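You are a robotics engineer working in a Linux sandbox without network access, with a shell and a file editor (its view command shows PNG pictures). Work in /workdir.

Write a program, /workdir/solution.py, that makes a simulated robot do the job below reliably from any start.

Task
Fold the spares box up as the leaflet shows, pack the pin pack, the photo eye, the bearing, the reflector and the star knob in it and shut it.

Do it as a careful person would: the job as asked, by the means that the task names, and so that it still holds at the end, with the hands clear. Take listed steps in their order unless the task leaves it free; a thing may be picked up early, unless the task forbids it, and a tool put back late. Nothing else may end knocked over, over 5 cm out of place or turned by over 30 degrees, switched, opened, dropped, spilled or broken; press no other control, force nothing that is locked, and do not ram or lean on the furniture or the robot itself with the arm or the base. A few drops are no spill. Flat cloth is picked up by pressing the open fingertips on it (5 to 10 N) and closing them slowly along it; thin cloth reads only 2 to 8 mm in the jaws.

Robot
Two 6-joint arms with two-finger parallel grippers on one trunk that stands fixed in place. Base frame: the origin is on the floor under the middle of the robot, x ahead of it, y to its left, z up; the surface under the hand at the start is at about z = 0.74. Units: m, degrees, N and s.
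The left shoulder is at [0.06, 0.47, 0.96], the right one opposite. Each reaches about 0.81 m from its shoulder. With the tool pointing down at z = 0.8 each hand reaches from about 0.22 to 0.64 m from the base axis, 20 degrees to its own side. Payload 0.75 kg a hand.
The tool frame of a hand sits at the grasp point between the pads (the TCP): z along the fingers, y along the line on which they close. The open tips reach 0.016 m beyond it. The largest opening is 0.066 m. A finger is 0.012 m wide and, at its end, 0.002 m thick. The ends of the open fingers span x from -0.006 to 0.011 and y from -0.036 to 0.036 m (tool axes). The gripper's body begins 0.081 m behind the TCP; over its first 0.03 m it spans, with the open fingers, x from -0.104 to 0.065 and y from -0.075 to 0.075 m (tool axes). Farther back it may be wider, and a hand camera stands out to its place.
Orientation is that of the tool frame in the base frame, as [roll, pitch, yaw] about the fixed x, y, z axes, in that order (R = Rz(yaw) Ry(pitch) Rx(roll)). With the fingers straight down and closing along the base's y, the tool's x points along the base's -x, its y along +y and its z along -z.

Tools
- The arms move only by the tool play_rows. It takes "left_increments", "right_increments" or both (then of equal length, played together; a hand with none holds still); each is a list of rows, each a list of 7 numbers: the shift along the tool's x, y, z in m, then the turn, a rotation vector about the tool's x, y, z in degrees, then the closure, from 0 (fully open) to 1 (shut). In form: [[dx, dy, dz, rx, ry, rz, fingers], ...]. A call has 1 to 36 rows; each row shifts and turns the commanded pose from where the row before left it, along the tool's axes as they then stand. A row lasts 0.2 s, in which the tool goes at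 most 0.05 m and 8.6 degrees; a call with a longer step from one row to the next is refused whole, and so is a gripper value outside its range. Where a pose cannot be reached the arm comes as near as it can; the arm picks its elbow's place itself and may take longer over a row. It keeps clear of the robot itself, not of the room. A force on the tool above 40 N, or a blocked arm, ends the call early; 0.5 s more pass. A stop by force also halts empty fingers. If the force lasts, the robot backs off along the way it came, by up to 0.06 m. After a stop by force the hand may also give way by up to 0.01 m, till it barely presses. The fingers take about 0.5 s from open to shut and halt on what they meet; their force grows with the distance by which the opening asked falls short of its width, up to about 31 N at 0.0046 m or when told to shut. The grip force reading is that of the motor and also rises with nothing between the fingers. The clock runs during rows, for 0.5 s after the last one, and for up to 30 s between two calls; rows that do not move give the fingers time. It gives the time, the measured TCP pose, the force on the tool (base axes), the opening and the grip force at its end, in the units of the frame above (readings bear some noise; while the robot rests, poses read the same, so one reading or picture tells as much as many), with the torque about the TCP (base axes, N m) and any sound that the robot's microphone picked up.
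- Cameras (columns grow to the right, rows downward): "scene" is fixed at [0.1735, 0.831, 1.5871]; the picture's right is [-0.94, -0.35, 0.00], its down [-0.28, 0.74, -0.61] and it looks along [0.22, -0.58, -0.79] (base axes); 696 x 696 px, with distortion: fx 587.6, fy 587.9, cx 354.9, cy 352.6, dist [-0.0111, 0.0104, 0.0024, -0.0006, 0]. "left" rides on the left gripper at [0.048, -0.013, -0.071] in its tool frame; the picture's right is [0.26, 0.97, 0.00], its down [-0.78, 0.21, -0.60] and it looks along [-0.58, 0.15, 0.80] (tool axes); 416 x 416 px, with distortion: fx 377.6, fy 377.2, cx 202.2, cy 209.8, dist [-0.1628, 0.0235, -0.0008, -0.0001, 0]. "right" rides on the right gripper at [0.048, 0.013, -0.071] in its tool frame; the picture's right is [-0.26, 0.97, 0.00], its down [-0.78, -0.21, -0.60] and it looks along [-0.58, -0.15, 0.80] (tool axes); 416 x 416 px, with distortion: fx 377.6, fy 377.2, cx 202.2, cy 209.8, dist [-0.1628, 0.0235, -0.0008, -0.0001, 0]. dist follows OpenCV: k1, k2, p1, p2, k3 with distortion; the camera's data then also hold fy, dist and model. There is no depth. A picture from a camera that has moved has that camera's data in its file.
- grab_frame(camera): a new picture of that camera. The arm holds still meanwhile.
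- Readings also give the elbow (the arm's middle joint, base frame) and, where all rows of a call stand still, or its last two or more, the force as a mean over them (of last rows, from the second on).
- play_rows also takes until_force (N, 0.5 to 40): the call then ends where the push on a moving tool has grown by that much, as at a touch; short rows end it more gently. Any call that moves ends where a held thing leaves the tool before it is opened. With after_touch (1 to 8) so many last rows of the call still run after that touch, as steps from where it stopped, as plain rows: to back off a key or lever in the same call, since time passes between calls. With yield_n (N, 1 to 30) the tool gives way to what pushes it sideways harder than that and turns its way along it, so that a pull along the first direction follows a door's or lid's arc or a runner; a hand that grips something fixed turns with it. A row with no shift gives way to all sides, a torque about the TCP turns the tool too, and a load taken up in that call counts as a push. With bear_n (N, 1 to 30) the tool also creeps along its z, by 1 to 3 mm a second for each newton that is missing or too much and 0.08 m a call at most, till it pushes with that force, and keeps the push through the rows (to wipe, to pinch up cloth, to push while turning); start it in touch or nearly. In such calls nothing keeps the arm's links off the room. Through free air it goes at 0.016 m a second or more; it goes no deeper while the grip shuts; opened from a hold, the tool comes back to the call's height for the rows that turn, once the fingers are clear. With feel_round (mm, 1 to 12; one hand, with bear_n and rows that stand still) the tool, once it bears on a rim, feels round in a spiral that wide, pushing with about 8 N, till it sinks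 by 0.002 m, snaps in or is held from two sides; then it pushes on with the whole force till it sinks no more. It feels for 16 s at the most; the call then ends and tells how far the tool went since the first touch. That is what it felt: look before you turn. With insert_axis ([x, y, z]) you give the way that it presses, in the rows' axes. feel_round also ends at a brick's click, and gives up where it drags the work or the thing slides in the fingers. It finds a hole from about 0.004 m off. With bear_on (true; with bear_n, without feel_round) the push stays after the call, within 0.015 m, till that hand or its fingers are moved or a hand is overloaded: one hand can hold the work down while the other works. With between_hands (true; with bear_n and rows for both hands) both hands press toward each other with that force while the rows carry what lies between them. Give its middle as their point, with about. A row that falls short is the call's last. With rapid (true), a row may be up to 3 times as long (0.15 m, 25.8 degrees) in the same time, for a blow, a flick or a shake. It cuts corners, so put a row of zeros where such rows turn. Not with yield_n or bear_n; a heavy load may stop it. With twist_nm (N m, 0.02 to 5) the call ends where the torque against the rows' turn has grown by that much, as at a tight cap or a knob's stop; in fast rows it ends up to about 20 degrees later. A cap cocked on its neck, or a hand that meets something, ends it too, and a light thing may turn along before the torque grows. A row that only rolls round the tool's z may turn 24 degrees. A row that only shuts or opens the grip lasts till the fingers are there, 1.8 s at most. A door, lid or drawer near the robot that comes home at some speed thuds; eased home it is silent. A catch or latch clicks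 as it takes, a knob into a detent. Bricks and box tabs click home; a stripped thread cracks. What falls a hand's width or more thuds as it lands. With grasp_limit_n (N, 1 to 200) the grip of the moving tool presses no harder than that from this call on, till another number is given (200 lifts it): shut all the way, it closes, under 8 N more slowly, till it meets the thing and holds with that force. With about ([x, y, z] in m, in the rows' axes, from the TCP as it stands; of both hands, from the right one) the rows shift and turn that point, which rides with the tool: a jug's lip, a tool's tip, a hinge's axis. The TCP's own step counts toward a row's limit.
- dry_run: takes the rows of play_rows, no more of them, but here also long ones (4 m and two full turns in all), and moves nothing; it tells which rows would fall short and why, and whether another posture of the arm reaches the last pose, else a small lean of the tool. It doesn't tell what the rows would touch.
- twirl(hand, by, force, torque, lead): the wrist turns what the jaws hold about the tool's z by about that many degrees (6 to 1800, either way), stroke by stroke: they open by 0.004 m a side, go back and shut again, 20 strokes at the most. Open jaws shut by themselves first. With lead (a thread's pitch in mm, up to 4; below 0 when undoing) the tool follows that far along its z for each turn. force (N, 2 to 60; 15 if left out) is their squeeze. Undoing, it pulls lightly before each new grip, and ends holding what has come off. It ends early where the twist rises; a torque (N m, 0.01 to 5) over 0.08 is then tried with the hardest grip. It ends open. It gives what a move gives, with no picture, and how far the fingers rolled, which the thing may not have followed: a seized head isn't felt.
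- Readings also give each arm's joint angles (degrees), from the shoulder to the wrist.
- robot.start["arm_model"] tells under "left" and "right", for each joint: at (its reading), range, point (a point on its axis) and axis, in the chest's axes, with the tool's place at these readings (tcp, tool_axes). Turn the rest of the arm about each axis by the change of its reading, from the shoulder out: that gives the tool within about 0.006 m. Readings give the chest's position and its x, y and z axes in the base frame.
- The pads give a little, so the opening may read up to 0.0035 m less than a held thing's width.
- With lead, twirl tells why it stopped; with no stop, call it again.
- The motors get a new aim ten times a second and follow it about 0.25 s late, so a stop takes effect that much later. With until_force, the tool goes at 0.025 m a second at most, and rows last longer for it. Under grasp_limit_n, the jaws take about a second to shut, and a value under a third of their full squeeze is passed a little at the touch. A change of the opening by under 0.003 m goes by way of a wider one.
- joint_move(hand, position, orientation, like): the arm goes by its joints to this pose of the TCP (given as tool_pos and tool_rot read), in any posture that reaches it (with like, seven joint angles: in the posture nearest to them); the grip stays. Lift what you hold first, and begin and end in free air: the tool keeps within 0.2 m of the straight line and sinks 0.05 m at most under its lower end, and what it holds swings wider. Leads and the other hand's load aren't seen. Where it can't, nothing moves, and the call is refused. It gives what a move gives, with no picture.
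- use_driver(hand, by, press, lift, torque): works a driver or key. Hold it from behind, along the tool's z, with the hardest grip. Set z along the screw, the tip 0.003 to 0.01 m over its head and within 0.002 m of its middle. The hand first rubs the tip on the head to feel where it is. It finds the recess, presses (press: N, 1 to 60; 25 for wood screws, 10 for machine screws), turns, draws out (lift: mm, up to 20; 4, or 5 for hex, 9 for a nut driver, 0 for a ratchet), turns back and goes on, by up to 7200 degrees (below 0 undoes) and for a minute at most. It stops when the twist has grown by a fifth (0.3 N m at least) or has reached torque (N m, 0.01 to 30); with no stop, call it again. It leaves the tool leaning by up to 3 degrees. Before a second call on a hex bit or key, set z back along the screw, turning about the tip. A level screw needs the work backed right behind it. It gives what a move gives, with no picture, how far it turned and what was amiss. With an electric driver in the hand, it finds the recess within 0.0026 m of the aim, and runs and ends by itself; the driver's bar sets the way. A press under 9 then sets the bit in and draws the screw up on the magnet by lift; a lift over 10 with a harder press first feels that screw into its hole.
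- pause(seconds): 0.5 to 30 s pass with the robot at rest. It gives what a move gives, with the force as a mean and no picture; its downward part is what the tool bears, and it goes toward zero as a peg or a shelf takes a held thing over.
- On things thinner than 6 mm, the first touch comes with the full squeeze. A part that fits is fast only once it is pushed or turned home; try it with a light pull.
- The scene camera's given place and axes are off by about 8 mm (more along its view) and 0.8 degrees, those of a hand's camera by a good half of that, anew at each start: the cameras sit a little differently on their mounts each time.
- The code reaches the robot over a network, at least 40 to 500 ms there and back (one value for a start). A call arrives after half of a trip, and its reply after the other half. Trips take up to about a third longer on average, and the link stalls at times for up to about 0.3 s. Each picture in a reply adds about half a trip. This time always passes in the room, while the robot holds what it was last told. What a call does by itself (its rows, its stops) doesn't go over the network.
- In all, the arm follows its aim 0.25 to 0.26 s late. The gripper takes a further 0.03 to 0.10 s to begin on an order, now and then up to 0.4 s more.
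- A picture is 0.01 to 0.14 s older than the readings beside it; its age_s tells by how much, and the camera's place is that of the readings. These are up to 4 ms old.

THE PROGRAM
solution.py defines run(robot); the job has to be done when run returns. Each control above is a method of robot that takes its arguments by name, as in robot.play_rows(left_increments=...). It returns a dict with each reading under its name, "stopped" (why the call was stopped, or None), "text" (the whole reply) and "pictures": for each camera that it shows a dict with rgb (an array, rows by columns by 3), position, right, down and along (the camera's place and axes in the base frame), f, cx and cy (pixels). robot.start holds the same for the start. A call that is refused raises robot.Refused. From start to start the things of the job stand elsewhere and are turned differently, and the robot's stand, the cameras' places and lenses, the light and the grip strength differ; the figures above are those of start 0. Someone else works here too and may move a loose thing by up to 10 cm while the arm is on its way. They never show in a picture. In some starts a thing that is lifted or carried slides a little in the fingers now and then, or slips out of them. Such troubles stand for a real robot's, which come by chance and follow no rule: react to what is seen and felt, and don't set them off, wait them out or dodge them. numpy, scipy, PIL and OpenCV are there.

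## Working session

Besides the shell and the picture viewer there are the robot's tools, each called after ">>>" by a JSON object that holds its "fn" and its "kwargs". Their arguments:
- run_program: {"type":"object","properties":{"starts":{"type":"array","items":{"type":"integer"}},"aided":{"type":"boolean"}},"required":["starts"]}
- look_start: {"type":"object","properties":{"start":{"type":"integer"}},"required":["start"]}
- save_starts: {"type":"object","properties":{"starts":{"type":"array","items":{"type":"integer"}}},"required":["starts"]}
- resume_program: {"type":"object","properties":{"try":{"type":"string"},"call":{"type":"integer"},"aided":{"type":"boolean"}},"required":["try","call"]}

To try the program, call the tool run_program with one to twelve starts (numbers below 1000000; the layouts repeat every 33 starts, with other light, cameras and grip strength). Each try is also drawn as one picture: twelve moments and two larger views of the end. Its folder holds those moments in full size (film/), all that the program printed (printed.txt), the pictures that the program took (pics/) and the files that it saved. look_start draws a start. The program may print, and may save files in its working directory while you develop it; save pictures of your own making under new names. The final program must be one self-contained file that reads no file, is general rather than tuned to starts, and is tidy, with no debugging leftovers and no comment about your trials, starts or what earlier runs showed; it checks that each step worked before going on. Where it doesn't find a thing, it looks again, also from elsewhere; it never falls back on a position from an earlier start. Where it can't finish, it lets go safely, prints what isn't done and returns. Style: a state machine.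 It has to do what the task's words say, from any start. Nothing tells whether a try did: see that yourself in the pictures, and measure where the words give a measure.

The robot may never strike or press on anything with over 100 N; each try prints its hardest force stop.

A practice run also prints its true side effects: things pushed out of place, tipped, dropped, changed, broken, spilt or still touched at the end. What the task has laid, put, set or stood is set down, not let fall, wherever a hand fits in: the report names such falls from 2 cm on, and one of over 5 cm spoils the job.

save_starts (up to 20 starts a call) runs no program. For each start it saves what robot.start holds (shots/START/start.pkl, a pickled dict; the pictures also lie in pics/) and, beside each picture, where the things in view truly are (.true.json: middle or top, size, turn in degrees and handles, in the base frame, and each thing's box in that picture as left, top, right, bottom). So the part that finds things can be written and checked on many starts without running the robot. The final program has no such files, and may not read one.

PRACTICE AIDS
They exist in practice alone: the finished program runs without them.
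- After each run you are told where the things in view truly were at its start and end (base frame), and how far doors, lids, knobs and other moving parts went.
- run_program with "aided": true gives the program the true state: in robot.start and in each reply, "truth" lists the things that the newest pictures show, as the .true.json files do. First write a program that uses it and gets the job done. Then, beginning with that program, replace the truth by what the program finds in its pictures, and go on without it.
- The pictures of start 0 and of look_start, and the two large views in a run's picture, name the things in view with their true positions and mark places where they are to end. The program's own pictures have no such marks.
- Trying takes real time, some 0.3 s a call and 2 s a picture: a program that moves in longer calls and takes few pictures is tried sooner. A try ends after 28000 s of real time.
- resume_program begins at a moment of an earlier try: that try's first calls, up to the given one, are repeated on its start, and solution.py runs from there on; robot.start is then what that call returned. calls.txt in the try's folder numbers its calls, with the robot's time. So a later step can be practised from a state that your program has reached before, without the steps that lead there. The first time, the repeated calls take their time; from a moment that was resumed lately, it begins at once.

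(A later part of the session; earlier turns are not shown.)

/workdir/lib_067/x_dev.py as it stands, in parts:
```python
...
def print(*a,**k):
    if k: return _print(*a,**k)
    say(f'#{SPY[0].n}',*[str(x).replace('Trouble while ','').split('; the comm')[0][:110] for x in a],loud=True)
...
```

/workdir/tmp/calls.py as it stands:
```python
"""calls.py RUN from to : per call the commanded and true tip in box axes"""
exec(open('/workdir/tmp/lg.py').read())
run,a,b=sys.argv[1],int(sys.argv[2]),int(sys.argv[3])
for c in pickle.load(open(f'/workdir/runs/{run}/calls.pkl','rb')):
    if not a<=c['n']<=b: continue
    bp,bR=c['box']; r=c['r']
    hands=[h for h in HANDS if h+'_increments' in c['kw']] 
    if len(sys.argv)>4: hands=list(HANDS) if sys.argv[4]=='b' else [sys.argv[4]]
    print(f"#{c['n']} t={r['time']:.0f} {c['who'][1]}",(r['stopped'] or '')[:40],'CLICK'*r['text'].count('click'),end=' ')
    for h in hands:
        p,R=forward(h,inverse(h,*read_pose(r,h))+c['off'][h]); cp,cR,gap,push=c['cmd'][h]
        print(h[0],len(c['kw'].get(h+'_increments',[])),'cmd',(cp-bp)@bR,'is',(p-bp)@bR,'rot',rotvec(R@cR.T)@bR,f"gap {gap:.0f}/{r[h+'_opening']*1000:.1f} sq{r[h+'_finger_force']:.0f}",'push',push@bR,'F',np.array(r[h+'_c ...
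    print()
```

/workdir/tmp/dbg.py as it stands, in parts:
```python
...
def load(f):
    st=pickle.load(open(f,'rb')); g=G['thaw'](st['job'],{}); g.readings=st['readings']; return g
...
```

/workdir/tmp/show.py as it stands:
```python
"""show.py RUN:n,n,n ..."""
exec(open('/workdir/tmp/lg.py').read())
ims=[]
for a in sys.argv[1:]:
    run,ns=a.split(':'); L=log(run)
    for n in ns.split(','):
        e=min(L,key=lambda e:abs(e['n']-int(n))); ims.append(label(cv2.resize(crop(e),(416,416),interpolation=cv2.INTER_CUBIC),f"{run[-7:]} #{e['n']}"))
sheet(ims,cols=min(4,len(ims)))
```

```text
#653 packing the parts: the star knob is not rightly in the fingers
#653 Not done: packing the parts, shutting the lid.
END #657 t=1411 real 1871s cpu 74s pack {'survey': 1, 'calibrate': 2, 'make_room': 1, 'fold_sides': 12, 'clear_stand': 3, 'fold_front_ears': 6, 'lift_front': 3, 'roll_front': 2, 'fold_back_ears': 3, 'crease_lid': 12, 'raise_back': 4, 'pack': 12}

start 47: the program ran to its end; ended at 1525 s after 621 calls; force stops 0; side effects: none; picture: runs/067_start47/film.png
truly, at the start (base frame, m): spares box middle [0.414, 0.349, 0.741], turned -4.0 degrees; pin pack middle [0.369, 0.097, 0.751], turned -164.0 degrees; spares box inside top [0.414, 0.351, 0.743], turned -4.0 degrees; photo eye middle [0.289, 0.021, 0.75], turned -103.0 degrees; bearing middle [0.412, -0.018, 0.748], turned -119.0 degrees; reflector middle [0.272, 0.135, 0.748], turned 33.0 degrees; star knob middle [0.627, 0.235, 0.752], turned -70.0 degrees; spares box left side middle [0.305, 0.357, 0.741], turned to 0.0 degrees (shut 90.0, open 0.0); spares box left front ear middle [0.298, 0.253, 0.741], turned to -0.0 degrees (shut 90.0, open 0.0); spares box front wall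 middle [0.407, 0.248, 0.741], turned to -0.0 degrees (shut 90.0, open 0.0); spares box wall top middle [0.405, 0.222, 0.741], turned to -0.0 degrees (shut 90.0, open 0.0); spares box inner wall middle [0.403, 0.197, 0.741], turned to 0.0 degrees (shut 90.0, open 0.0); spares box left back ear middle [0.313, 0.458, 0.741], turned to 0.0 degrees (shut 90.0, open 0.0); spares box back wall middle [0.421, 0.451, 0.741], turned to -0.0 degrees (shut 90.0, open 0.0); spares box right side middle [0.523, 0.342, 0.741], turned to 0.0 degrees (shut 90.0, open 0.0); spares box right front ear middle [0.515, 0.238, 0.741], turned to -0.0 degrees (shut 90.0, open 0.0)
truly, at the end (base frame, m): spares box middle [0.377, -0.006, 0.741], turned 6.0 degrees; pin pack middle [0.329, -0.014, 0.754], turned -86.0 degrees; spares box inside top [0.377, -0.005, 0.743], turned 6.0 degrees; photo eye middle [0.371, -0.03, 0.753], turned -86.0 degrees; bearing middle [0.421, -0.035, 0.751], turned -66.0 degrees; reflector middle [0.417, 0.023, 0.751], turned 95.0 degrees; star knob middle [0.365, 0.014, 0.761], turned 177.0 degrees; spares box left lid wing middle [0.282, 0.143, 0.836], turned to 97.2 degrees (shut 90.0, open 0.0); spares box lid flap middle [0.356, 0.215, 0.889], turned to 48.3 degrees (shut 90.0, open 0.0); spares box wall top middle [0.385, -0.082, 0.787], turned to 80.1 degrees (shut 90.0, open 0.0); spares box left side middle [0.292, -0.015, 0.764], turned to 90.4 degrees (shut 90.0, open 0.0); spares box front wall middle [0.385, -0.085, 0.764], turned to 89.5 degrees (shut 90.0, open 0.0); spares box inner wall middle [0.385, -0.078, 0.766], turned to 98.9 degrees (shut 90.0, open 0.0); spares box lid middle [0.361, 0.16, 0.821], turned to -0.1 degrees (shut 90.0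, open 0.0); spares box left back ear middle [0.309, 0.058, 0.764], turned to 100.8 degrees (shut 90.0, open 0.0); inert cartridge middle [0.277, -0.585, 0.754], turned 3.0 degrees
truly, parts that move: spares box left side turns from 90 (shut) to 0 (open) degrees: 0 at the start, 0 to 153.6 on the way, 90.4 at the end; spares box left front ear turns from 90 (shut) to 0 (open) degrees: -0 at the start, -55.4 to 146.6 on the way, 89.6 at the end; spares box front wall turns from 90 (shut) to 0 (open) degrees: -0 at the start, -0.2 to 90 on the way, 89.5 at the end; spares box wall top turns from 90 (shut) to 0 (open) degrees: -0 at the start, -0.1 to 97.7 on the way, 80.1 at the end; spares box inner wall turns from 90 (shut) to 0 (open) degrees: 0 at the start, -0.1 to 109.2 on the way, 98.9 at the end; spares box left back ear turns from 90 (shut) to 0 (open) degrees: 0 at the start, -55.4 to 172 on the way, 100.8 at the end; spares box back wall turns from 90 (shut) to 0 (open) degrees: -0 at the start, -0.2 to 91 on the way, 42.1 at the end; spares box right side turns from 90 (shut) to 0 (open) degrees: 0 at the start, 0 to 151.4 on the way, 89.6 at the end
#519 packing the parts: stopped in row 5 (left hand): the held thing left the tool
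#523 packing the parts: there is no way to move the star knob
#530 packing the parts: the star knob is not where it was
#545 packing the parts: a part is not to be found
#560 packing the parts: a part is not to be found
#575 packing the parts: a part is not to be found
#590 packing the parts: a part is not to be found
#605 packing the parts: a part is not to be found
#620 packing the parts: a part is not to be found
#620 Not done: packing the parts, shutting the lid.
END #621 t=1525 real 1931s cpu 81s pack {'survey': 1, 'calibrate': 2, 'make_room': 1, 'fold_sides': 11, 'clear_stand': 4, 'fold_front_ears': 6, 'lift_front': 2, 'roll_front': 2, 'fold_back_ears': 3, 'crease_lid': 11, 'raise_back': 3, 'pack': 13}
```

```bash
cd /workdir && cat > tmp/knack.py <<'E'
import re,glob,sys,pickle,collections
rows=[]
for d in sorted(glob.glob('/workdir/runs/%s*'%sys.argv[1])):
    txt=open(d+'/log.txt').read(); calls=pickle.load(open(d+'/calls.pkl','rb'))
    for m in re.finditer(r'knack ([\d.]+) ([\d.]+) ([\d.]+)\n #(\d+) work (\S+)',txt):
        n=int(m[4]); st=[c for c in calls if n<c['n']<n+30 and c['who'][0]=='wait' and c['who'][1]=='stroke']
        nx=re.search(r'#(\d+) work',txt[m.end():]); 
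        if not st or (nx and st[0]['n']>int(nx[1])): continue
        h='right' if m[5]=='inner' else 'left'
        rows.append((m[1],m[2],m[3],m[5],d[-2:],st[0]['r'][h+'_finger_force']>2))
for k in (0,1,2,3,4,(0,1),(0,2),(1,2)):
    c=collections.defaultdict(list)
    for r in rows: c[tuple(r[i] for i in (k if type(k) is tuple else (k,)))].append(r[5])
    print(' '.join(f"{'/'.join(a)}:{sum(v)}/{len(v)}" for a,v in sorted(c.items())))
E
python tmp/knack.py 067; grep -vE "look|work |knack" runs/067_start36/log.txt | tail -52 | head -34; grep -vE "look|work |knack" runs/067_start37/log.txt | tail -64 | head -44
```

```text
12.5:31/43 16.5:14/24 21.0:15/26
1.5:29/45 4.6:31/48
0.12:29/41 0.4:31/52
flap:9/10 inner:9/13 side+:12/21 side-:12/21 wing+:9/10 wing-:9/18
35:5/12 36:6/8 37:6/8 39:6/8 40:2/2 41:6/9 42:6/12 43:2/3 44:3/6 45:6/8 46:6/9 47:6/8
12.5/1.5:13/20 12.5/4.6:18/23 16.5/1.5:8/12 16.5/4.6:6/12 21.0/1.5:8/13 21.0/4.6:7/13
12.5/0.12:16/19 12.5/0.4:15/24 16.5/0.12:7/12 16.5/0.4:7/12 21.0/0.12:6/10 21.0/0.4:9/16
1.5/0.12:15/19 1.5/0.4:14/26 4.6/0.12:14/22 4.6/0.4:17/26
#447 t=842 [1278s cpu 50] raise_back
 #453 lift_lid
 #460 push_up
#469 t=907 [1362s cpu 53] pack
 #469 stow pin pack [ 344. -258.] right [36.7  5.   0. ] 90 5
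 #469 take pin pack [ 344. -258.] right [36.7  5.   0. ]
   spot pin pack r True [ 341.4 -259.9] err [-4.4 -3.1] 0 z11 tilt0
   spot pin pack r True [330.7 -11.2] err [-1.7 -3.8] -1 z14 tilt0
 #485 stow photo eye [ 470. -230.] right [30.3 15.   0. ] 90 15
 #485 take photo eye [ 470. -230.] right [30.3 15.   0. ]
   spot photo eye r True [ 467.6 -228.7] err [-8.6 -5.3] 0 z10 tilt0
   spot photo eye r False [373.6 -32.4] err [-4.6 -6.6] -1 z13 tilt0
   spot photo eye r False [373.6 -32.4] err [-4.6 -6.6] -1 z13 tilt0
   spot photo eye r False [373.6 -32.4] err [-4.6 -6.6] -1 z13 tilt0
#505 packing the parts: the photo eye is not where it was
#505 t=965 [1430s cpu 60] recover
#507 t=968 [1435s cpu 62] pack
   spot bearing r True [ 583.  -199.2] err [-5.  -4.8]  z8 tilt0
   spot bearing r True [ 581.8 -200.6] err [-3.8 -3.4]  z8 tilt0
#520 packing the parts: a part is not to be found
#520 t=998 [1468s cpu 65] recover
#522 t=1002 [1474s cpu 67] pack
   spot bearing r True [ 583.2 -199.3] err [-5.2 -4.7]  z8 tilt0
   spot bearing r True [ 582.3 -199.9] err [-4.3 -4.1]  z8 tilt0
#535 packing the parts: a part is not to be found
#535 t=1033 [1506s cpu 71] recover
#537 t=1037 [1513s cpu 73] pack
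   spot bearing r True [ 582.8 -199.3] err [-4.8 -4.7]  z8 tilt0
   spot bearing r True [ 581.8 -200.5] err [-3.8 -3.5]  z8 tilt0
#550 packing the parts: a part is not to be found
#550 t=1068 [1542s cpu 76] recover
#552 t=1072 [1548s cpu 78] pack
   spot bearing r True [ 583.  -199.4] err [-5.  -4.6]  z8 tilt0
   spot bearing r True [ 582.  -200.3] err [-4.  -3.7]  z8 tilt0
   spot pin pack r False [ 406.9 -297.7] err [ 2.1 -0.3] 0 z11 tilt0
   spot pin pack r True [ 410.4 -298.7] err [-1.4  0.7] 0 z11 tilt0
 #466 stow pin pack [ 410.4 -298.7] right [103.  15.   0.] 90 15
 #466 take pin pack [ 410.4 -298.7] right [103.  15.   0.]
   spot pin pack r False [ 410.4 -298.7] err [-1.4  0.7] 0 z11 tilt0
   spot pin pack r True [ 411.5 -295.8] err [-2.5 -2.2] 0 z11 tilt0
 #470 stow pin pack [ 411.5 -295.8] right [103.  15.   0.] 90 15
 #470 take pin pack [ 411.5 -295.8] right [103.  15.   0.]
   spot pin pack r False [ 411.5 -295.8] err [-2.5 -2.2] 0 z11 tilt0
   spot pin pack r True [ 411.4 -297.6] err [-2.4 -0.4] 0 z11 tilt0
 #474 stow pin pack [ 411.4 -297.6] right [103.  15.   0.] 90 15
 #474 take pin pack [ 411.4 -297.6] right [103.  15.   0.]
   spot pin pack r False [ 411.4 -297.6] err [-2.4 -0.4] 0 z11 tilt0
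   spot pin pack r True [ 411.2 -297.6] err [-2.2 -0.4] 0 z11 tilt0
 #478 stow pin pack [ 411.2 -297.6] right [103.  15.   0.] 90 15
 #478 take pin pack [ 411.2 -297.6] right [103.  15.   0.]
   spot pin pack r False [ 411.2 -297.6] err [-2.2 -0.4] 0 z11 tilt0
   spot pin pack r True [ 410.5 -298.7] err [-1.5  0.7] 0 z11 tilt0
 #482 stow pin pack [ 410.5 -298.7] right [103.  15.   0.] 90 15
 #482 take pin pack [ 410.5 -298.7] right [103.  15.   0.]
   spot pin pack r False [ 410.5 -298.7] err [-1.5  0.7] 0 z11 tilt0
   spot pin pack r True [ 410.6 -298.7] err [-1.6  0.7] 0 z11 tilt0
 #486 stow pin pack [ 410.6 -298.7] right [103.  15.   0.] 90 15
 #486 take pin pack [ 410.6 -298.7] right [103.  15.   0.]
   spot pin pack r False [ 410.6 -298.7] err [-1.6  0.7] 0 z11 tilt0
   spot pin pack r True [ 410.6 -300.1] err [-1.6  2.1] 0 z11 tilt0
 #490 stow pin pack [ 410.6 -300.1] right [103.  15.   0.] 90 15
 #490 take pin pack [ 410.6 -300.1] right [103.  15.   0.]
   spot pin pack r False [ 410.6 -300.1] err [-1.6  2.1] 0 z11 tilt0
   spot pin pack r True [ 410.5 -298.6] err [-1.5  0.6] 0 z11 tilt0
 #494 stow pin pack [ 410.5 -298.6] right [103.  15.   0.] 90 15
 #494 take pin pack [ 410.5 -298.6] right [103.  15.   0.]
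   spot pin pack r False [ 410.5 -298.6] err [-1.5  0.6] 0 z11 tilt0
   spot pin pack r True [ 410.6 -298.7] err [-1.6  0.7] 0 z11 tilt0
 #498 stow pin pack [ 410.6 -298.7] right [103.  15.   0.] 90 15
 #498 take pin pack [ 410.6 -298.7] right [103.  15.   0.]
   spot pin pack r False [ 410.6 -298.7] err [-1.6  0.7] 0 z11 tilt0
   spot pin pack r True [ 411.2 -295.7] err [-2.2 -2.3] 0 z11 tilt0
 #502 stow pin pack [ 411.2 -295.7] right [103.  15.   0.] 90 15
 #502 take pin pack [ 411.2 -295.7] right [103.  15.   0.]
   spot pin pack r False [ 411.2 -295.7] err [-2.2 -2.3] 0 z11 tilt0
   spot pin pack r True [ 410.6 -298.7] err [-1.6  0.7] 0 z11 tilt0
 #506 stow pin pack [ 410.6 -298.7] right [103.  15.   0.] 90 15
 #506 take pin pack [ 410.6 -298.7] right [103.  15.   0.]
```

```bash
cd /workdir && python - <<'E'
import pickle
for r,a,b in (('36',495,506),('37',462,470),('47',515,531),('46',594,612)):
    print(r,[(e['n'],e['cam']) for e in pickle.load(open(f'runs/067_start{r}/log.pkl','rb')) if a<=e['n']<=b])
E
grep -vE "look|work |knack" runs/067_start47/log.txt | tail -48 | head -30;  grep -vE "work |knack" runs/067_start46/log.txt | tail -88 | head -70
```

```text
36 [(501, 'right'), (503, 'right'), (505, 'right')]
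37 [(464, 'right'), (466, 'right'), (468, 'right'), (470, 'right')]
47 [(516, 'left'), (517, 'scene'), (523, 'scene'), (524, 'scene'), (526, 'right'), (528, 'right'), (530, 'right')]
46 [(599, 'scene'), (602, 'right'), (604, 'right'), (606, 'right')]
 #491 stow reflector [592. 378.] left [-9.8  5.   0. ] -90 5
 #491 take reflector [592. 378.] left [-9.8  5.   0. ]
   spot reflector l True [588.5 377.3] err [-4.5  5.7] 0 z8 tilt0
   spot reflector l True [417.9  22.1] err [-0.9  0.9] 1 z11 tilt0
 #508 stow star knob [625.6 233.1] left [-22.7  15.    0. ] -90 15
 #508 take star knob [625.6 233.1] left [-22.7  15.    0. ]
   spot star knob l True [628.5 232. ] err [-1.5  3. ]  z12 tilt0
   MSG#519 stopped in row 5 (left hand): the held thing left the tool; the commanded pose is now the measured one
#519 packing the parts: stopped in row 5 (left hand): the held thing left the tool
#519 t=1231 [1654s cpu 62] recover
  WRONG wing- 122->97
#523 t=1240 [1665s cpu 63] pack
#523 packing the parts: there is no way to move the star knob
#523 t=1240 [1665s cpu 64] recover
  WRONG wing- 123->97
#524 t=1240 [1670s cpu 65] pack
 #524 stow star knob [370.2  31. ] right [58.2 15.   0. ] 90 15
 #524 take star knob [370.2  31. ] right [58.2 15.   0. ]
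   spot star knob r False [370.2  31. ] err [ -5.2 -17. ]  z21 tilt90
   spot star knob r False [370.2  31. ] err [ -5.2 -17. ]  z21 tilt90
   spot star knob r False [370.2  31. ] err [ -5.2 -17. ]  z21 tilt90
#530 packing the parts: the star knob is not where it was
#530 t=1257 [1683s cpu 66] recover
  WRONG wing- 123->97
#532 t=1262 [1689s cpu 67] pack
#545 packing the parts: a part is not to be found
#545 t=1301 [1722s cpu 68] recover
  WRONG wing- 123->97
#547 t=1306 [1729s cpu 70] pack
#560 packing the parts: a part is not to be found
  #522 poor fit 122/146
  #522 poor fit 27/132
  #522 poor fit 125/196
#522 packing the parts: the box is not to be seen
  #523 look s 270/2 err[12.  -2.9] 1.2 lid=10(6) 
   spot pin pack s True [ 366.7 -332.7] err [12.3 -1.3] -2 z11 tilt0
   spot photo eye s True [ 504.8 -348.2] err [18.2  0.2] -3 z10 tilt0
   spot bearing s True [ 389.6 -250.4] err [13.4 -0.6]  z8 tilt0
   spot reflector s True [ 470.8 -280.3] err [12.2 -2.7] 2 z8 tilt0
#523 t=1094 [1567s cpu 59] pack
 #523 stow pin pack [ 366.7 -332.7] right [386.   5.   0.] 90 5
 #523 take pin pack [ 366.7 -332.7] right [386.   5.   0.]
   spot pin pack r True [ 373.9 -325. ] err [ 5.1 -9. ] 0 z11 tilt0
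  #532 look r+s 277/24 err[12.  -3.1] 1.1 front=84(90) back ear+=96(100) side-=87(91) back ear-=13(100) 
  WRONG back ear- 13->100
  #539 look r 106/36 err[12.  -0.7] 0.4 front=84(90) back ear+=96(100) back ear-=12(100) wing-=90(96) 
  WRONG back ear- 12->100
   spot pin pack r True [335.6   1.4] err [12.4 -2.4] 0 z14 tilt0
 #539 stow photo eye [ 504.8 -348.2] right [19. 15.  0.] 90 15
 #539 take photo eye [ 504.8 -348.2] right [19. 15.  0.]
   spot photo eye r True [ 511.  -338.2] err [12.  -9.8] 1 z10 tilt0
  #548 look r+s 284/36 err[11.2 -3.1] 0.9 front=85(90) side-=87(91) back ear-=12(100) wing-=89(96) 
  WRONG back ear- 12->100
  #555 look r 102/44 err[10.5 -1.7] 0.5 front=85(90) side-=87(91) back ear-=12(100) wing-=90(96) 
  WRONG back ear- 12->100
   spot photo eye r True [378.5 -23.1] err [11.5  3.1] 0 z13 tilt0
 #555 stow bearing [ 389.6 -250.4] right [ 3.7 15.   0. ] 90 15
 #555 take bearing [ 389.6 -250.4] right [ 3.7 15.   0. ]
   spot bearing r True [ 394.5 -238.6] err [  8.5 -12.4]  z8 tilt0
  #564 look r+s 335/34 err[10. -3.] 0.1 front=86(90) side-=87(91) back ear-=12(100) 
  WRONG back ear- 12->100
  #571 look r 107/19 err[ 9.1 -3.9] -0.1 side-=87(91) back ear-=12(100) 
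  WRONG back ear- 12->100
   spot bearing r True [425.6 -31.2] err [11.4 -2.8]  z11 tilt0
 #571 stow reflector [ 470.8 -280.3] right [22. 15.  0.] 90 21
 #571 take reflector [ 470.8 -280.3] right [22. 15.  0.]
   spot reflector r True [ 475.3 -271.7] err [  7.7 -11.3] 0 z8 tilt0
  #580 look r+s 315/49 err[10.1 -3.1] 0.2 back ear-=12(100) wing-=90(96) 
  WRONG back ear- 12->100
  #587 look r 92/21 err[ 9.5 -1.7] -0.2 back ear-=12(100) 
  WRONG back ear- 12->100
   spot reflector r True [428.1  24.5] err [11.9 -1.5] 0 z11 tilt0
 #587 stow star knob [530.2 -83. ] right [39.5 15.   0. ] 90 15
 #587 take star knob [530.2 -83. ] right [39.5 15.   0. ]
   spot star knob r True [529.3 -76. ] err [12.7 -8. ]  z12 tilt0
   MSG#594 stopped in row 7 (right hand): the held thing left the tool; the commanded pose is now the measured one
#594 packing the parts: stopped in row 7 (right hand): the held thing left the tool
#594 t=1215 [1697s cpu 67] recover
  #599 look s 271/4 err[10.6 -4.4] 1.1 wing-=90(96) 
#599 t=1230 [1712s cpu 69] pack
 #599 stow star knob [506.9 -52.3] right [-16.9  15.    0. ] 90 15
 #599 take star knob [506.9 -52.3] right [-16.9  15.    0. ]
   spot star knob r False [506.9 -52.3] err [ 65.1 -10.7]  z12 tilt0
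   spot star knob r True [562.3 -53.7] err [ 9.7 -9.3]  z12 tilt0
 #604 stow star knob [562.3 -53.7] right [69.7 33.   0. ] 90 21
 #604 take star knob [562.3 -53.7] right [69.7 33.   0. ]
   spot star knob r True [558.2 -65.7] err [13.8  2.7]  z12 tilt0
#609 packing the parts: the star knob is not rightly in the fingers
#609 t=1257 [1735s cpu 69] recover
  #614 look s 274/4 err[11.1 -4. ] 1.4 wing-=91(96) 
#614 t=1272 [1750s cpu 70] pack
 #614 stow star knob [563.  -42.3] right [70.4 33.   0. ] 90 21
 #614 take star knob [563.  -42.3] right [70.4 33.   0. ]
   spot star knob r True [558.6 -48. ] err [15.4  4. ]  z12 tilt0
#620 packing the parts: the star knob is not rightly in the fingers
#620 t=1291 [1764s cpu 70] recover
  #625 look s 275/2 err[11.3 -4.3] 1.7 wing-=91(96) 
#625 t=1306 [1778s cpu 71] pack
 #625 stow star knob [565.3 -35.7] right [70.7 33.   0. ] 90 21
 #625 take star knob [565.3 -35.7] right [70.7 33.   0. ]
```

```bash
cd /workdir && python tmp/show.py 067_start36:501,503,505 067_start37:464,466 067_start47:516,526,528 067_start46:604,606,616,627; python tmp/calls.py 067_start47 510 520 left;  python tmp/calls.py 067_start46 512 519 right; python tmp/calls.py 067_start46 590 621 right
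```

```text
#511 t=1214 take   l 3 cmd [271.  215.9  40.3] is [268.6 211.9  38.9] rot [-0.1  0.4 -0.1] gap 60/60.1 sq0 push [0. 0. 0.] F [-12.1   7.    1.6] T [ 0. -1. -1.] | 
#512 t=1216 take   l 6 cmd [271.  215.9   6.3] is [270.3 217.5   5.1] rot [ 0.1 -0.2 -0.3] gap 60/60.1 sq0 push [0. 0. 0.] F [-3.   2.   2.7] T [0. 1. 0.] | 
#513 t=1219 take   l 4 cmd [271.  215.9   6.3] is [270.1 217.8   4.2] rot [ 0.2 -0.  -0.5] gap 0/36.7 sq18 push [0. 0. 0.] F [-8.4  4.9  4. ] T [-0. -1.  1.] | 
#514 t=1221 take   l 3 cmd [271.  215.9  28.3] is [269.3 218.4  26.6] rot [ 0.4  0.3 -0.5] gap 0/36.7 sq18 push [0. 0. 0.] F [ 0.6  0.  -5.3] T [-0. -1. -1.] | 
#515 t=1225 travel   l 16 cmd [-4.  37.  69.3] is [-1.9 33.3 70.5] rot [-0.3 -0.7  0.2] gap 0/35.5 sq18 push [0. 0. 0.] F [ 0.1 -2.   2.3] T [1. 0. 1.] | 
#518 t=1228 stow   l 1 cmd [-4.  37.  61.3] is [-2.7 36.8 61.4] rot [-0.1 -0.1  0.1] gap 0/35.5 sq18 push [0. 0. 0.] F [-0.5 -1.6  3. ] T [1. 0. 1.] | 
#519 t=1231 set_down stopped in row 5 (left hand): the held t  l 5 cmd [-4.  37.  21.3] is [-4.6 39.7 20.1] rot [ 0.4  0.2 -0.2] gap 0/12.1 sq0 push [0. 0. 0.] F [-0.5  1.1 -1.6] T [-1. -0. -0.] | 
#520 t=1233 withdraw   l 4 cmd [-4.6 39.7 20.1] is [-2.8 38.9 21. ] rot [-0.1 -0.3  0.4] gap 24/24.2 sq0 push [0. 0. 0.] F [ 1.9 -3.1 -1.1] T [ 0.  1. -0.] | 
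#512 t=1071 let_go   r 10 cmd [-0.3 -7.1 78.1] is [-0.2 -7.1 76.1] rot [-0.3 -0.   0. ] gap 0/0.0 sq19 push [0. 0. 0.] F [ 0.2 -0.4 -4.9] T [ 1. -1. -0.] | 
#513 t=1076 travel   r 19 cmd [ -53.2 -353.1   65.5] is [ -53.1 -352.4   68. ] rot [ 0.4 -0.3  0.1] gap 66/66.0 sq0 push [0. 0. 0.] F [0.4 2.1 2.6] T [-0.  1. -1.] | 
#515 t=1078 take   r 3 cmd [ -11.  -329.9   40.6] is [ -11.  -330.    39.5] rot [-0.1 -0.2 -0.1] gap 52/51.8 sq0 push [0. 0. 0.] F [-4.8 -3.9  2.9] T [-0.  1.  0.] | 
#516 t=1079 take   r 5 cmd [ -11.  -329.9    6.6] is [ -11.3 -329.5    6.9] rot [-0.1  0.4 -0.4] gap 52/51.8 sq0 push [0. 0. 0.] F [0.6 1.7 3.4] T [-0.  1. -0.] | 
#517 t=1081 take   r 4 cmd [ -11.  -329.9    6.6] is [ -11.4 -328.9    6.4] rot [ 0.2  0.2 -0.2] gap 0/27.4 sq18 push [0. 0. 0.] F [1.8 1.6 6.6] T [-1.  4.  0.] | 
#518 t=1083 take stopped in row 3 (right hand): the held   r 3 cmd [ -11.  -329.9   28.6] is [  -9.1 -328.    29.1] rot [ 0.1  0.1 -0. ] gap 0/0.0 sq12 push [0. 0. 0.] F [-0.4 -0.   0.5] T [ 0. -0. -1.] | 
#519 t=1085 withdraw   r 4 cmd [  -9.1 -328.    29.1] is [  -9.1 -328.    29.1] rot [0. 0. 0.] gap 0/0.0 sq12 push [0. 0. 0.] F [-0.9  0.8  0.8] T [-0. -1. -0.] | 
#590 t=1208 take   r 3 cmd [139.5 -76.2  40.4] is [139.6 -77.9  39.1] rot [-0.3  0.3 -0.1] gap 60/60.1 sq0 push [0. 0. 0.] F [-10.1  -9.6   2.7] T [1. 0. 0.] | 
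#591 t=1210 take   r 5 cmd [139.5 -76.2   6.4] is [139.8 -75.8   6.2] rot [-0.1 -0.2 -0.1] gap 60/59.7 sq0 push [0. 0. 0.] F [-5.6 -6.7  5.6] T [-0.  2.  1.] | 
#592 t=1212 take   r 4 cmd [139.5 -76.2   6.4] is [138.9 -74.9   4. ] rot [0.1 0.1 0. ] gap 0/35.3 sq19 push [0. 0. 0.] F [-5.5 -5.   3.1] T [ 1. -0. -1.] | 
#593 t=1213 take   r 3 cmd [139.5 -76.2  28.4] is [138.1 -75.3  26. ] rot [-0.1  0.3  0. ] gap 0/35.3 sq19 push [0. 0. 0.] F [ 0.8 -0.9 -5.6] T [ 1. -1. -1.] | 
#594 t=1215 travel stopped in row 7 (right hand): the held   r 16 cmd [-4.1 36.9 69.3] is [117.2 -52.4  71.5] rot [ -0.2  -0.1 -42.2] gap 0/0.0 sq18 push [0. 0. 0.] F [-2.5 -3.  -0.4] T [ 0. -0.  1.] | 
#595 t=1216 withdraw   r 4 cmd [117.2 -52.4  71.5] is [118.2 -53.4  71.2] rot [-0.   0.  -0.2] gap 0/0.0 sq18 push [0. 0. 0.] F [-0.7 -0.7 -0.7] T [ 0. -0.  1.] | 
#596 t=1218 withdraw   r 6 cmd [111.  -59.1 150.3] is [112.4 -61.6 146.4] rot [-0.3 -0.  -0.2] gap 0/0.0 sq18 push [0. 0. 0.] F [ 0.3  0.4 -4.7] T [ 0. -0.  1.] | 
#597 t=1226 travel   r 36 cmd [-220.2 -845.8  229.8] is [-221.1 -843.7  227.9] rot [ 0.3 -0.2 -0.3] gap 66/66.0 sq0 push [0. 0. 0.] F [ 2.6 -8.3  1.6] T [ 0. -0.  1.] | 
#598 t=1230 travel   r 16 cmd [-515.7 -652.   224. ] is [-514.8 -649.6  222. ] rot [ 0.4 -0.4 -0.2] gap 66/66.0 sq0 push [0. 0. 0.] F [-5.  -5.3  1.5] T [-1.  1.  1.] | 
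#600 t=1240 travel   r 36 cmd [ 193.4 -535.4  158.8] is [ 190.9 -532.3  155.7] rot [0.1 0.4 0. ] gap 66/66.0 sq0 push [0. 0. 0.] F [-12.3  -0.9  -2. ] T [ 0. -1.  1.] | 
#601 t=1244 travel   r 17 cmd [ 73.5 -39.2  57.7] is [ 66.9 -37.8  53.7] rot [-0.2  0.4  0.3] gap 66/66.0 sq0 push [0. 0. 0.] F [2.  1.8 3.2] T [-0.  1.  0.] | 
#603 t=1248 travel   r 15 cmd [  2.6 -89.9 195.1] is [  5.3 -92.1 195. ] rot [-0.1 -0.2 -0.6] gap 66/66.0 sq0 push [0. 0. 0.] F [ 1.7  1.7 -3.8] T [ 1. -1. -0.] | 
#605 t=1251 travel   r 13 cmd [ 154.7 -110.6   42. ] is [ 156.2 -112.3   47.1] rot [-0.2  0.1  0.5] gap 66/66.0 sq0 push [0. 0. 0.] F [0.9 0.6 3.2] T [-1.  1.  0.] | 
#607 t=1253 take   r 3 cmd [171.1 -64.7  41.9] is [169.2 -62.9  40.5] rot [-0.2  0.1  0. ] gap 60/60.1 sq0 push [0. 0. 0.] F [-10.   -7.8   2.3] T [ 1. -1. -0.] | 
#608 t=1254 take   r 5 cmd [171.1 -64.7   7.9] is [171.8 -64.3   7.8] rot [0.4 0.  0.1] gap 60/60.1 sq0 push [0. 0. 0.] F [-11.8  -6.9   4.3] T [-1.  1.  0.] | 
#609 t=1257 take   r 4 cmd [171.1 -64.7   7.9] is [174.1 -64.3   7.8] rot [ 0.2 -0.2  0. ] gap 0/0.0 sq10 push [0. 0. 0.] F [-5.6 -3.6  2. ] T [-0. -0.  1.] | 
#610 t=1259 withdraw   r 4 cmd [171.1 -64.7   7.9] is [174.3 -64.3   7.8] rot [ 0.2 -0.2  0. ] gap 0/0.0 sq10 push [0. 0. 0.] F [-5.2 -3.3  2. ] T [-1. -0.  0.] | 
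#611 t=1261 withdraw   r 6 cmd [164.8 -82.6  82.3] is [166.  -82.4  82.5] rot [ 0.1 -0.1 -0.1] gap 0/0.0 sq10 push [0. 0. 0.] F [ 2.4  1.2 -4.7] T [0. 0. 0.] | 
#612 t=1269 travel   r 36 cmd [-261.  -851.3  219.3] is [-260.5 -849.4  215.2] rot [ 0.6 -0.2  0.1] gap 66/65.7 sq0 push [0. 0. 0.] F [-0.  -8.8  0.4] T [-1. -0.  0.] | 
#613 t=1272 travel   r 15 cmd [-499.4 -665.8  225.7] is [-497.4 -665.3  220.6] rot [ 0.3 -0.5  0.1] gap 66/65.7 sq0 push [0. 0. 0.] F [-4.5 -5.3  0.9] T [-1.  1.  1.] | 
#615 t=1281 travel   r 36 cmd [ 196.4 -565.6  163.2] is [ 193.  -565.3  159.7] rot [0.1 0.6 0.1] gap 66/65.7 sq0 push [0. 0. 0.] F [-9.5  2.9 -0.2] T [ 1.  1. -1.] | 
#616 t=1285 travel   r 16 cmd [157.  -98.2  41.9] is [151.5 -97.1  39.1] rot [-0.4  0.3  0.4] gap 66/65.7 sq0 push [0. 0. 0.] F [1.6 1.3 2.3] T [-1.  1.  0.] | 
#618 t=1287 take   r 3 cmd [171.8 -45.6  41.8] is [173.7 -48.4  41.7] rot [ 0.1  0.5 -0.4] gap 60/59.7 sq0 push [0. 0. 0.] F [-5.6 -3.4  2.6] T [-1.  1.  0.] | 
#619 t=1289 take   r 6 cmd [171.8 -45.7   7.8] is [173.6 -46.3   7.2] rot [ 0.2 -0.2 -0.1] gap 60/59.7 sq0 push [0. 0. 0.] F [-8.8 -6.5  3. ] T [-1.  1. -0.] | 
#620 t=1291 take   r 4 cmd [171.8 -45.7   7.8] is [174.4 -45.    7.4] rot [-0.  -0.5  0.2] gap 0/0.0 sq14 push [0. 0. 0.] F [-1.7 -1.5  1.2] T [-1.  1.  1.] | 
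#621 t=1293 withdraw   r 4 cmd [171.8 -45.7   7.8] is [174.2 -44.9   7.2] rot [ 0.  -0.5  0.3] gap 0/0.0 sq14 push [0. 0. 0.] F [-1.8 -1.9  2.1] T [-1.  1.  1.] | 
```

View /workdir/tmp/m.png

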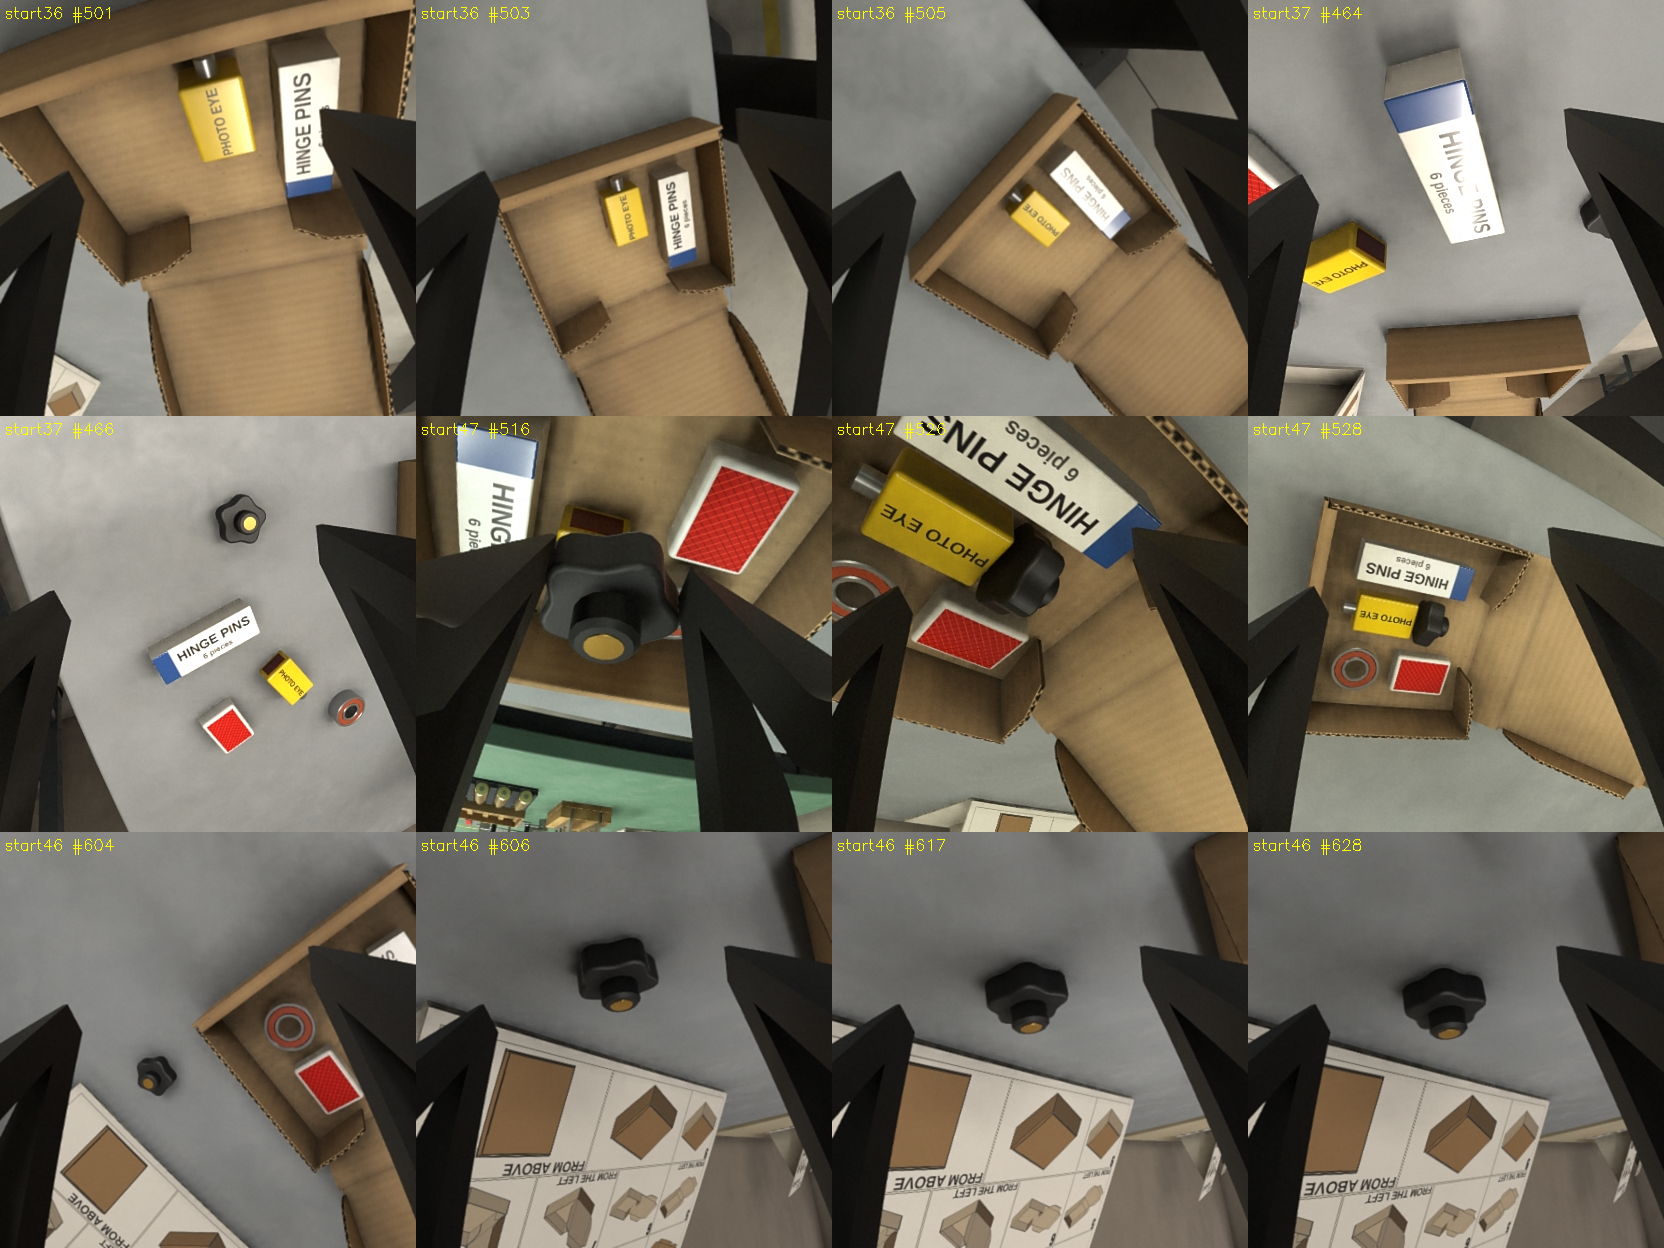

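```bash
cd /workdir; ls; wc -l lib/*.py; cat dev/v3.py; cat mk
```

```text
__pycache__
dev
lib
lib_062
lib_063
lib_065
lib_066
lib_067
lib_old
mk
pics
runs
shots
solution.py
start0
tmp
   158 lib/a_geo.py
    84 lib/b_box.py
   192 lib/c_see.py
   202 lib/d_est.py
   224 lib/e_arm.py
    62 lib/f_fold.py
   100 lib/g_find.py
   132 lib/h_parts.py
   223 lib/i_bench.py
   264 lib/j_handle.py
   335 lib/k_folder.py
   315 lib/l_job.py
   119 lib/x_dev.py
  2410 total

MOST_TROUBLES=8
SKIP=set()
for k,v in {'roll_front':4,'crease_lid':32,'fold_back_ears':6,'raise_back':6,'pack':16,'shut':3,'fold_front_ears':14}.items(): Job.STATES[k]=(Job.STATES[k][0],v)
import random
FG,FT,TT=16.5,1.5,0.4
def pick(g,c,*a):
    global FG,FT,TT,PIN_FORCE
    FG,PIN_FORCE,FT,TT=16.5,20.0,1.5,0.4
    if not c.fold:
        r=random.SystemRandom(); (FG,PIN_FORCE),FT,TT=r.choice([(12.5,20.0),(16.5,20.0),(21.0,25.0)]),r.choice([1.5,4.6]),r.choice([0.4,0.12])
        say('   knack',FG,FT,TT)
spy_on(Folder,'work',before=pick)
#!/bin/bash
# mk [-s STOPSTATE] [-r NNN_startS/ck_N] [-e dev/eX.py] | mk final
cd /workdir
if [ "$1" = final ]; then cat lib/[a-w]_*.py > solution.py; python -c "import ast;ast.parse(open('solution.py').read())"; exit; fi
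S=None; R=; E=/dev/null
while getopts "s:r:e:" o; do case $o in s) S="'$OPTARG'";; r) R=$OPTARG;; e) E=$OPTARG;; esac; done
cat lib/[a-w]_*.py lib/x_dev.py $E > solution.py; echo "STOP=$S" >> solution.py
if [ -n "$R" ]; then echo "RESUME='$(for r in ${R//,/ }; do base64 -w0 runs/$r.pkl; echo -n ' '; done)'" >> solution.py; else echo "RESUME=None" >> solution.py; fi
python -c "import ast;ast.parse(open('solution.py').read())"
```

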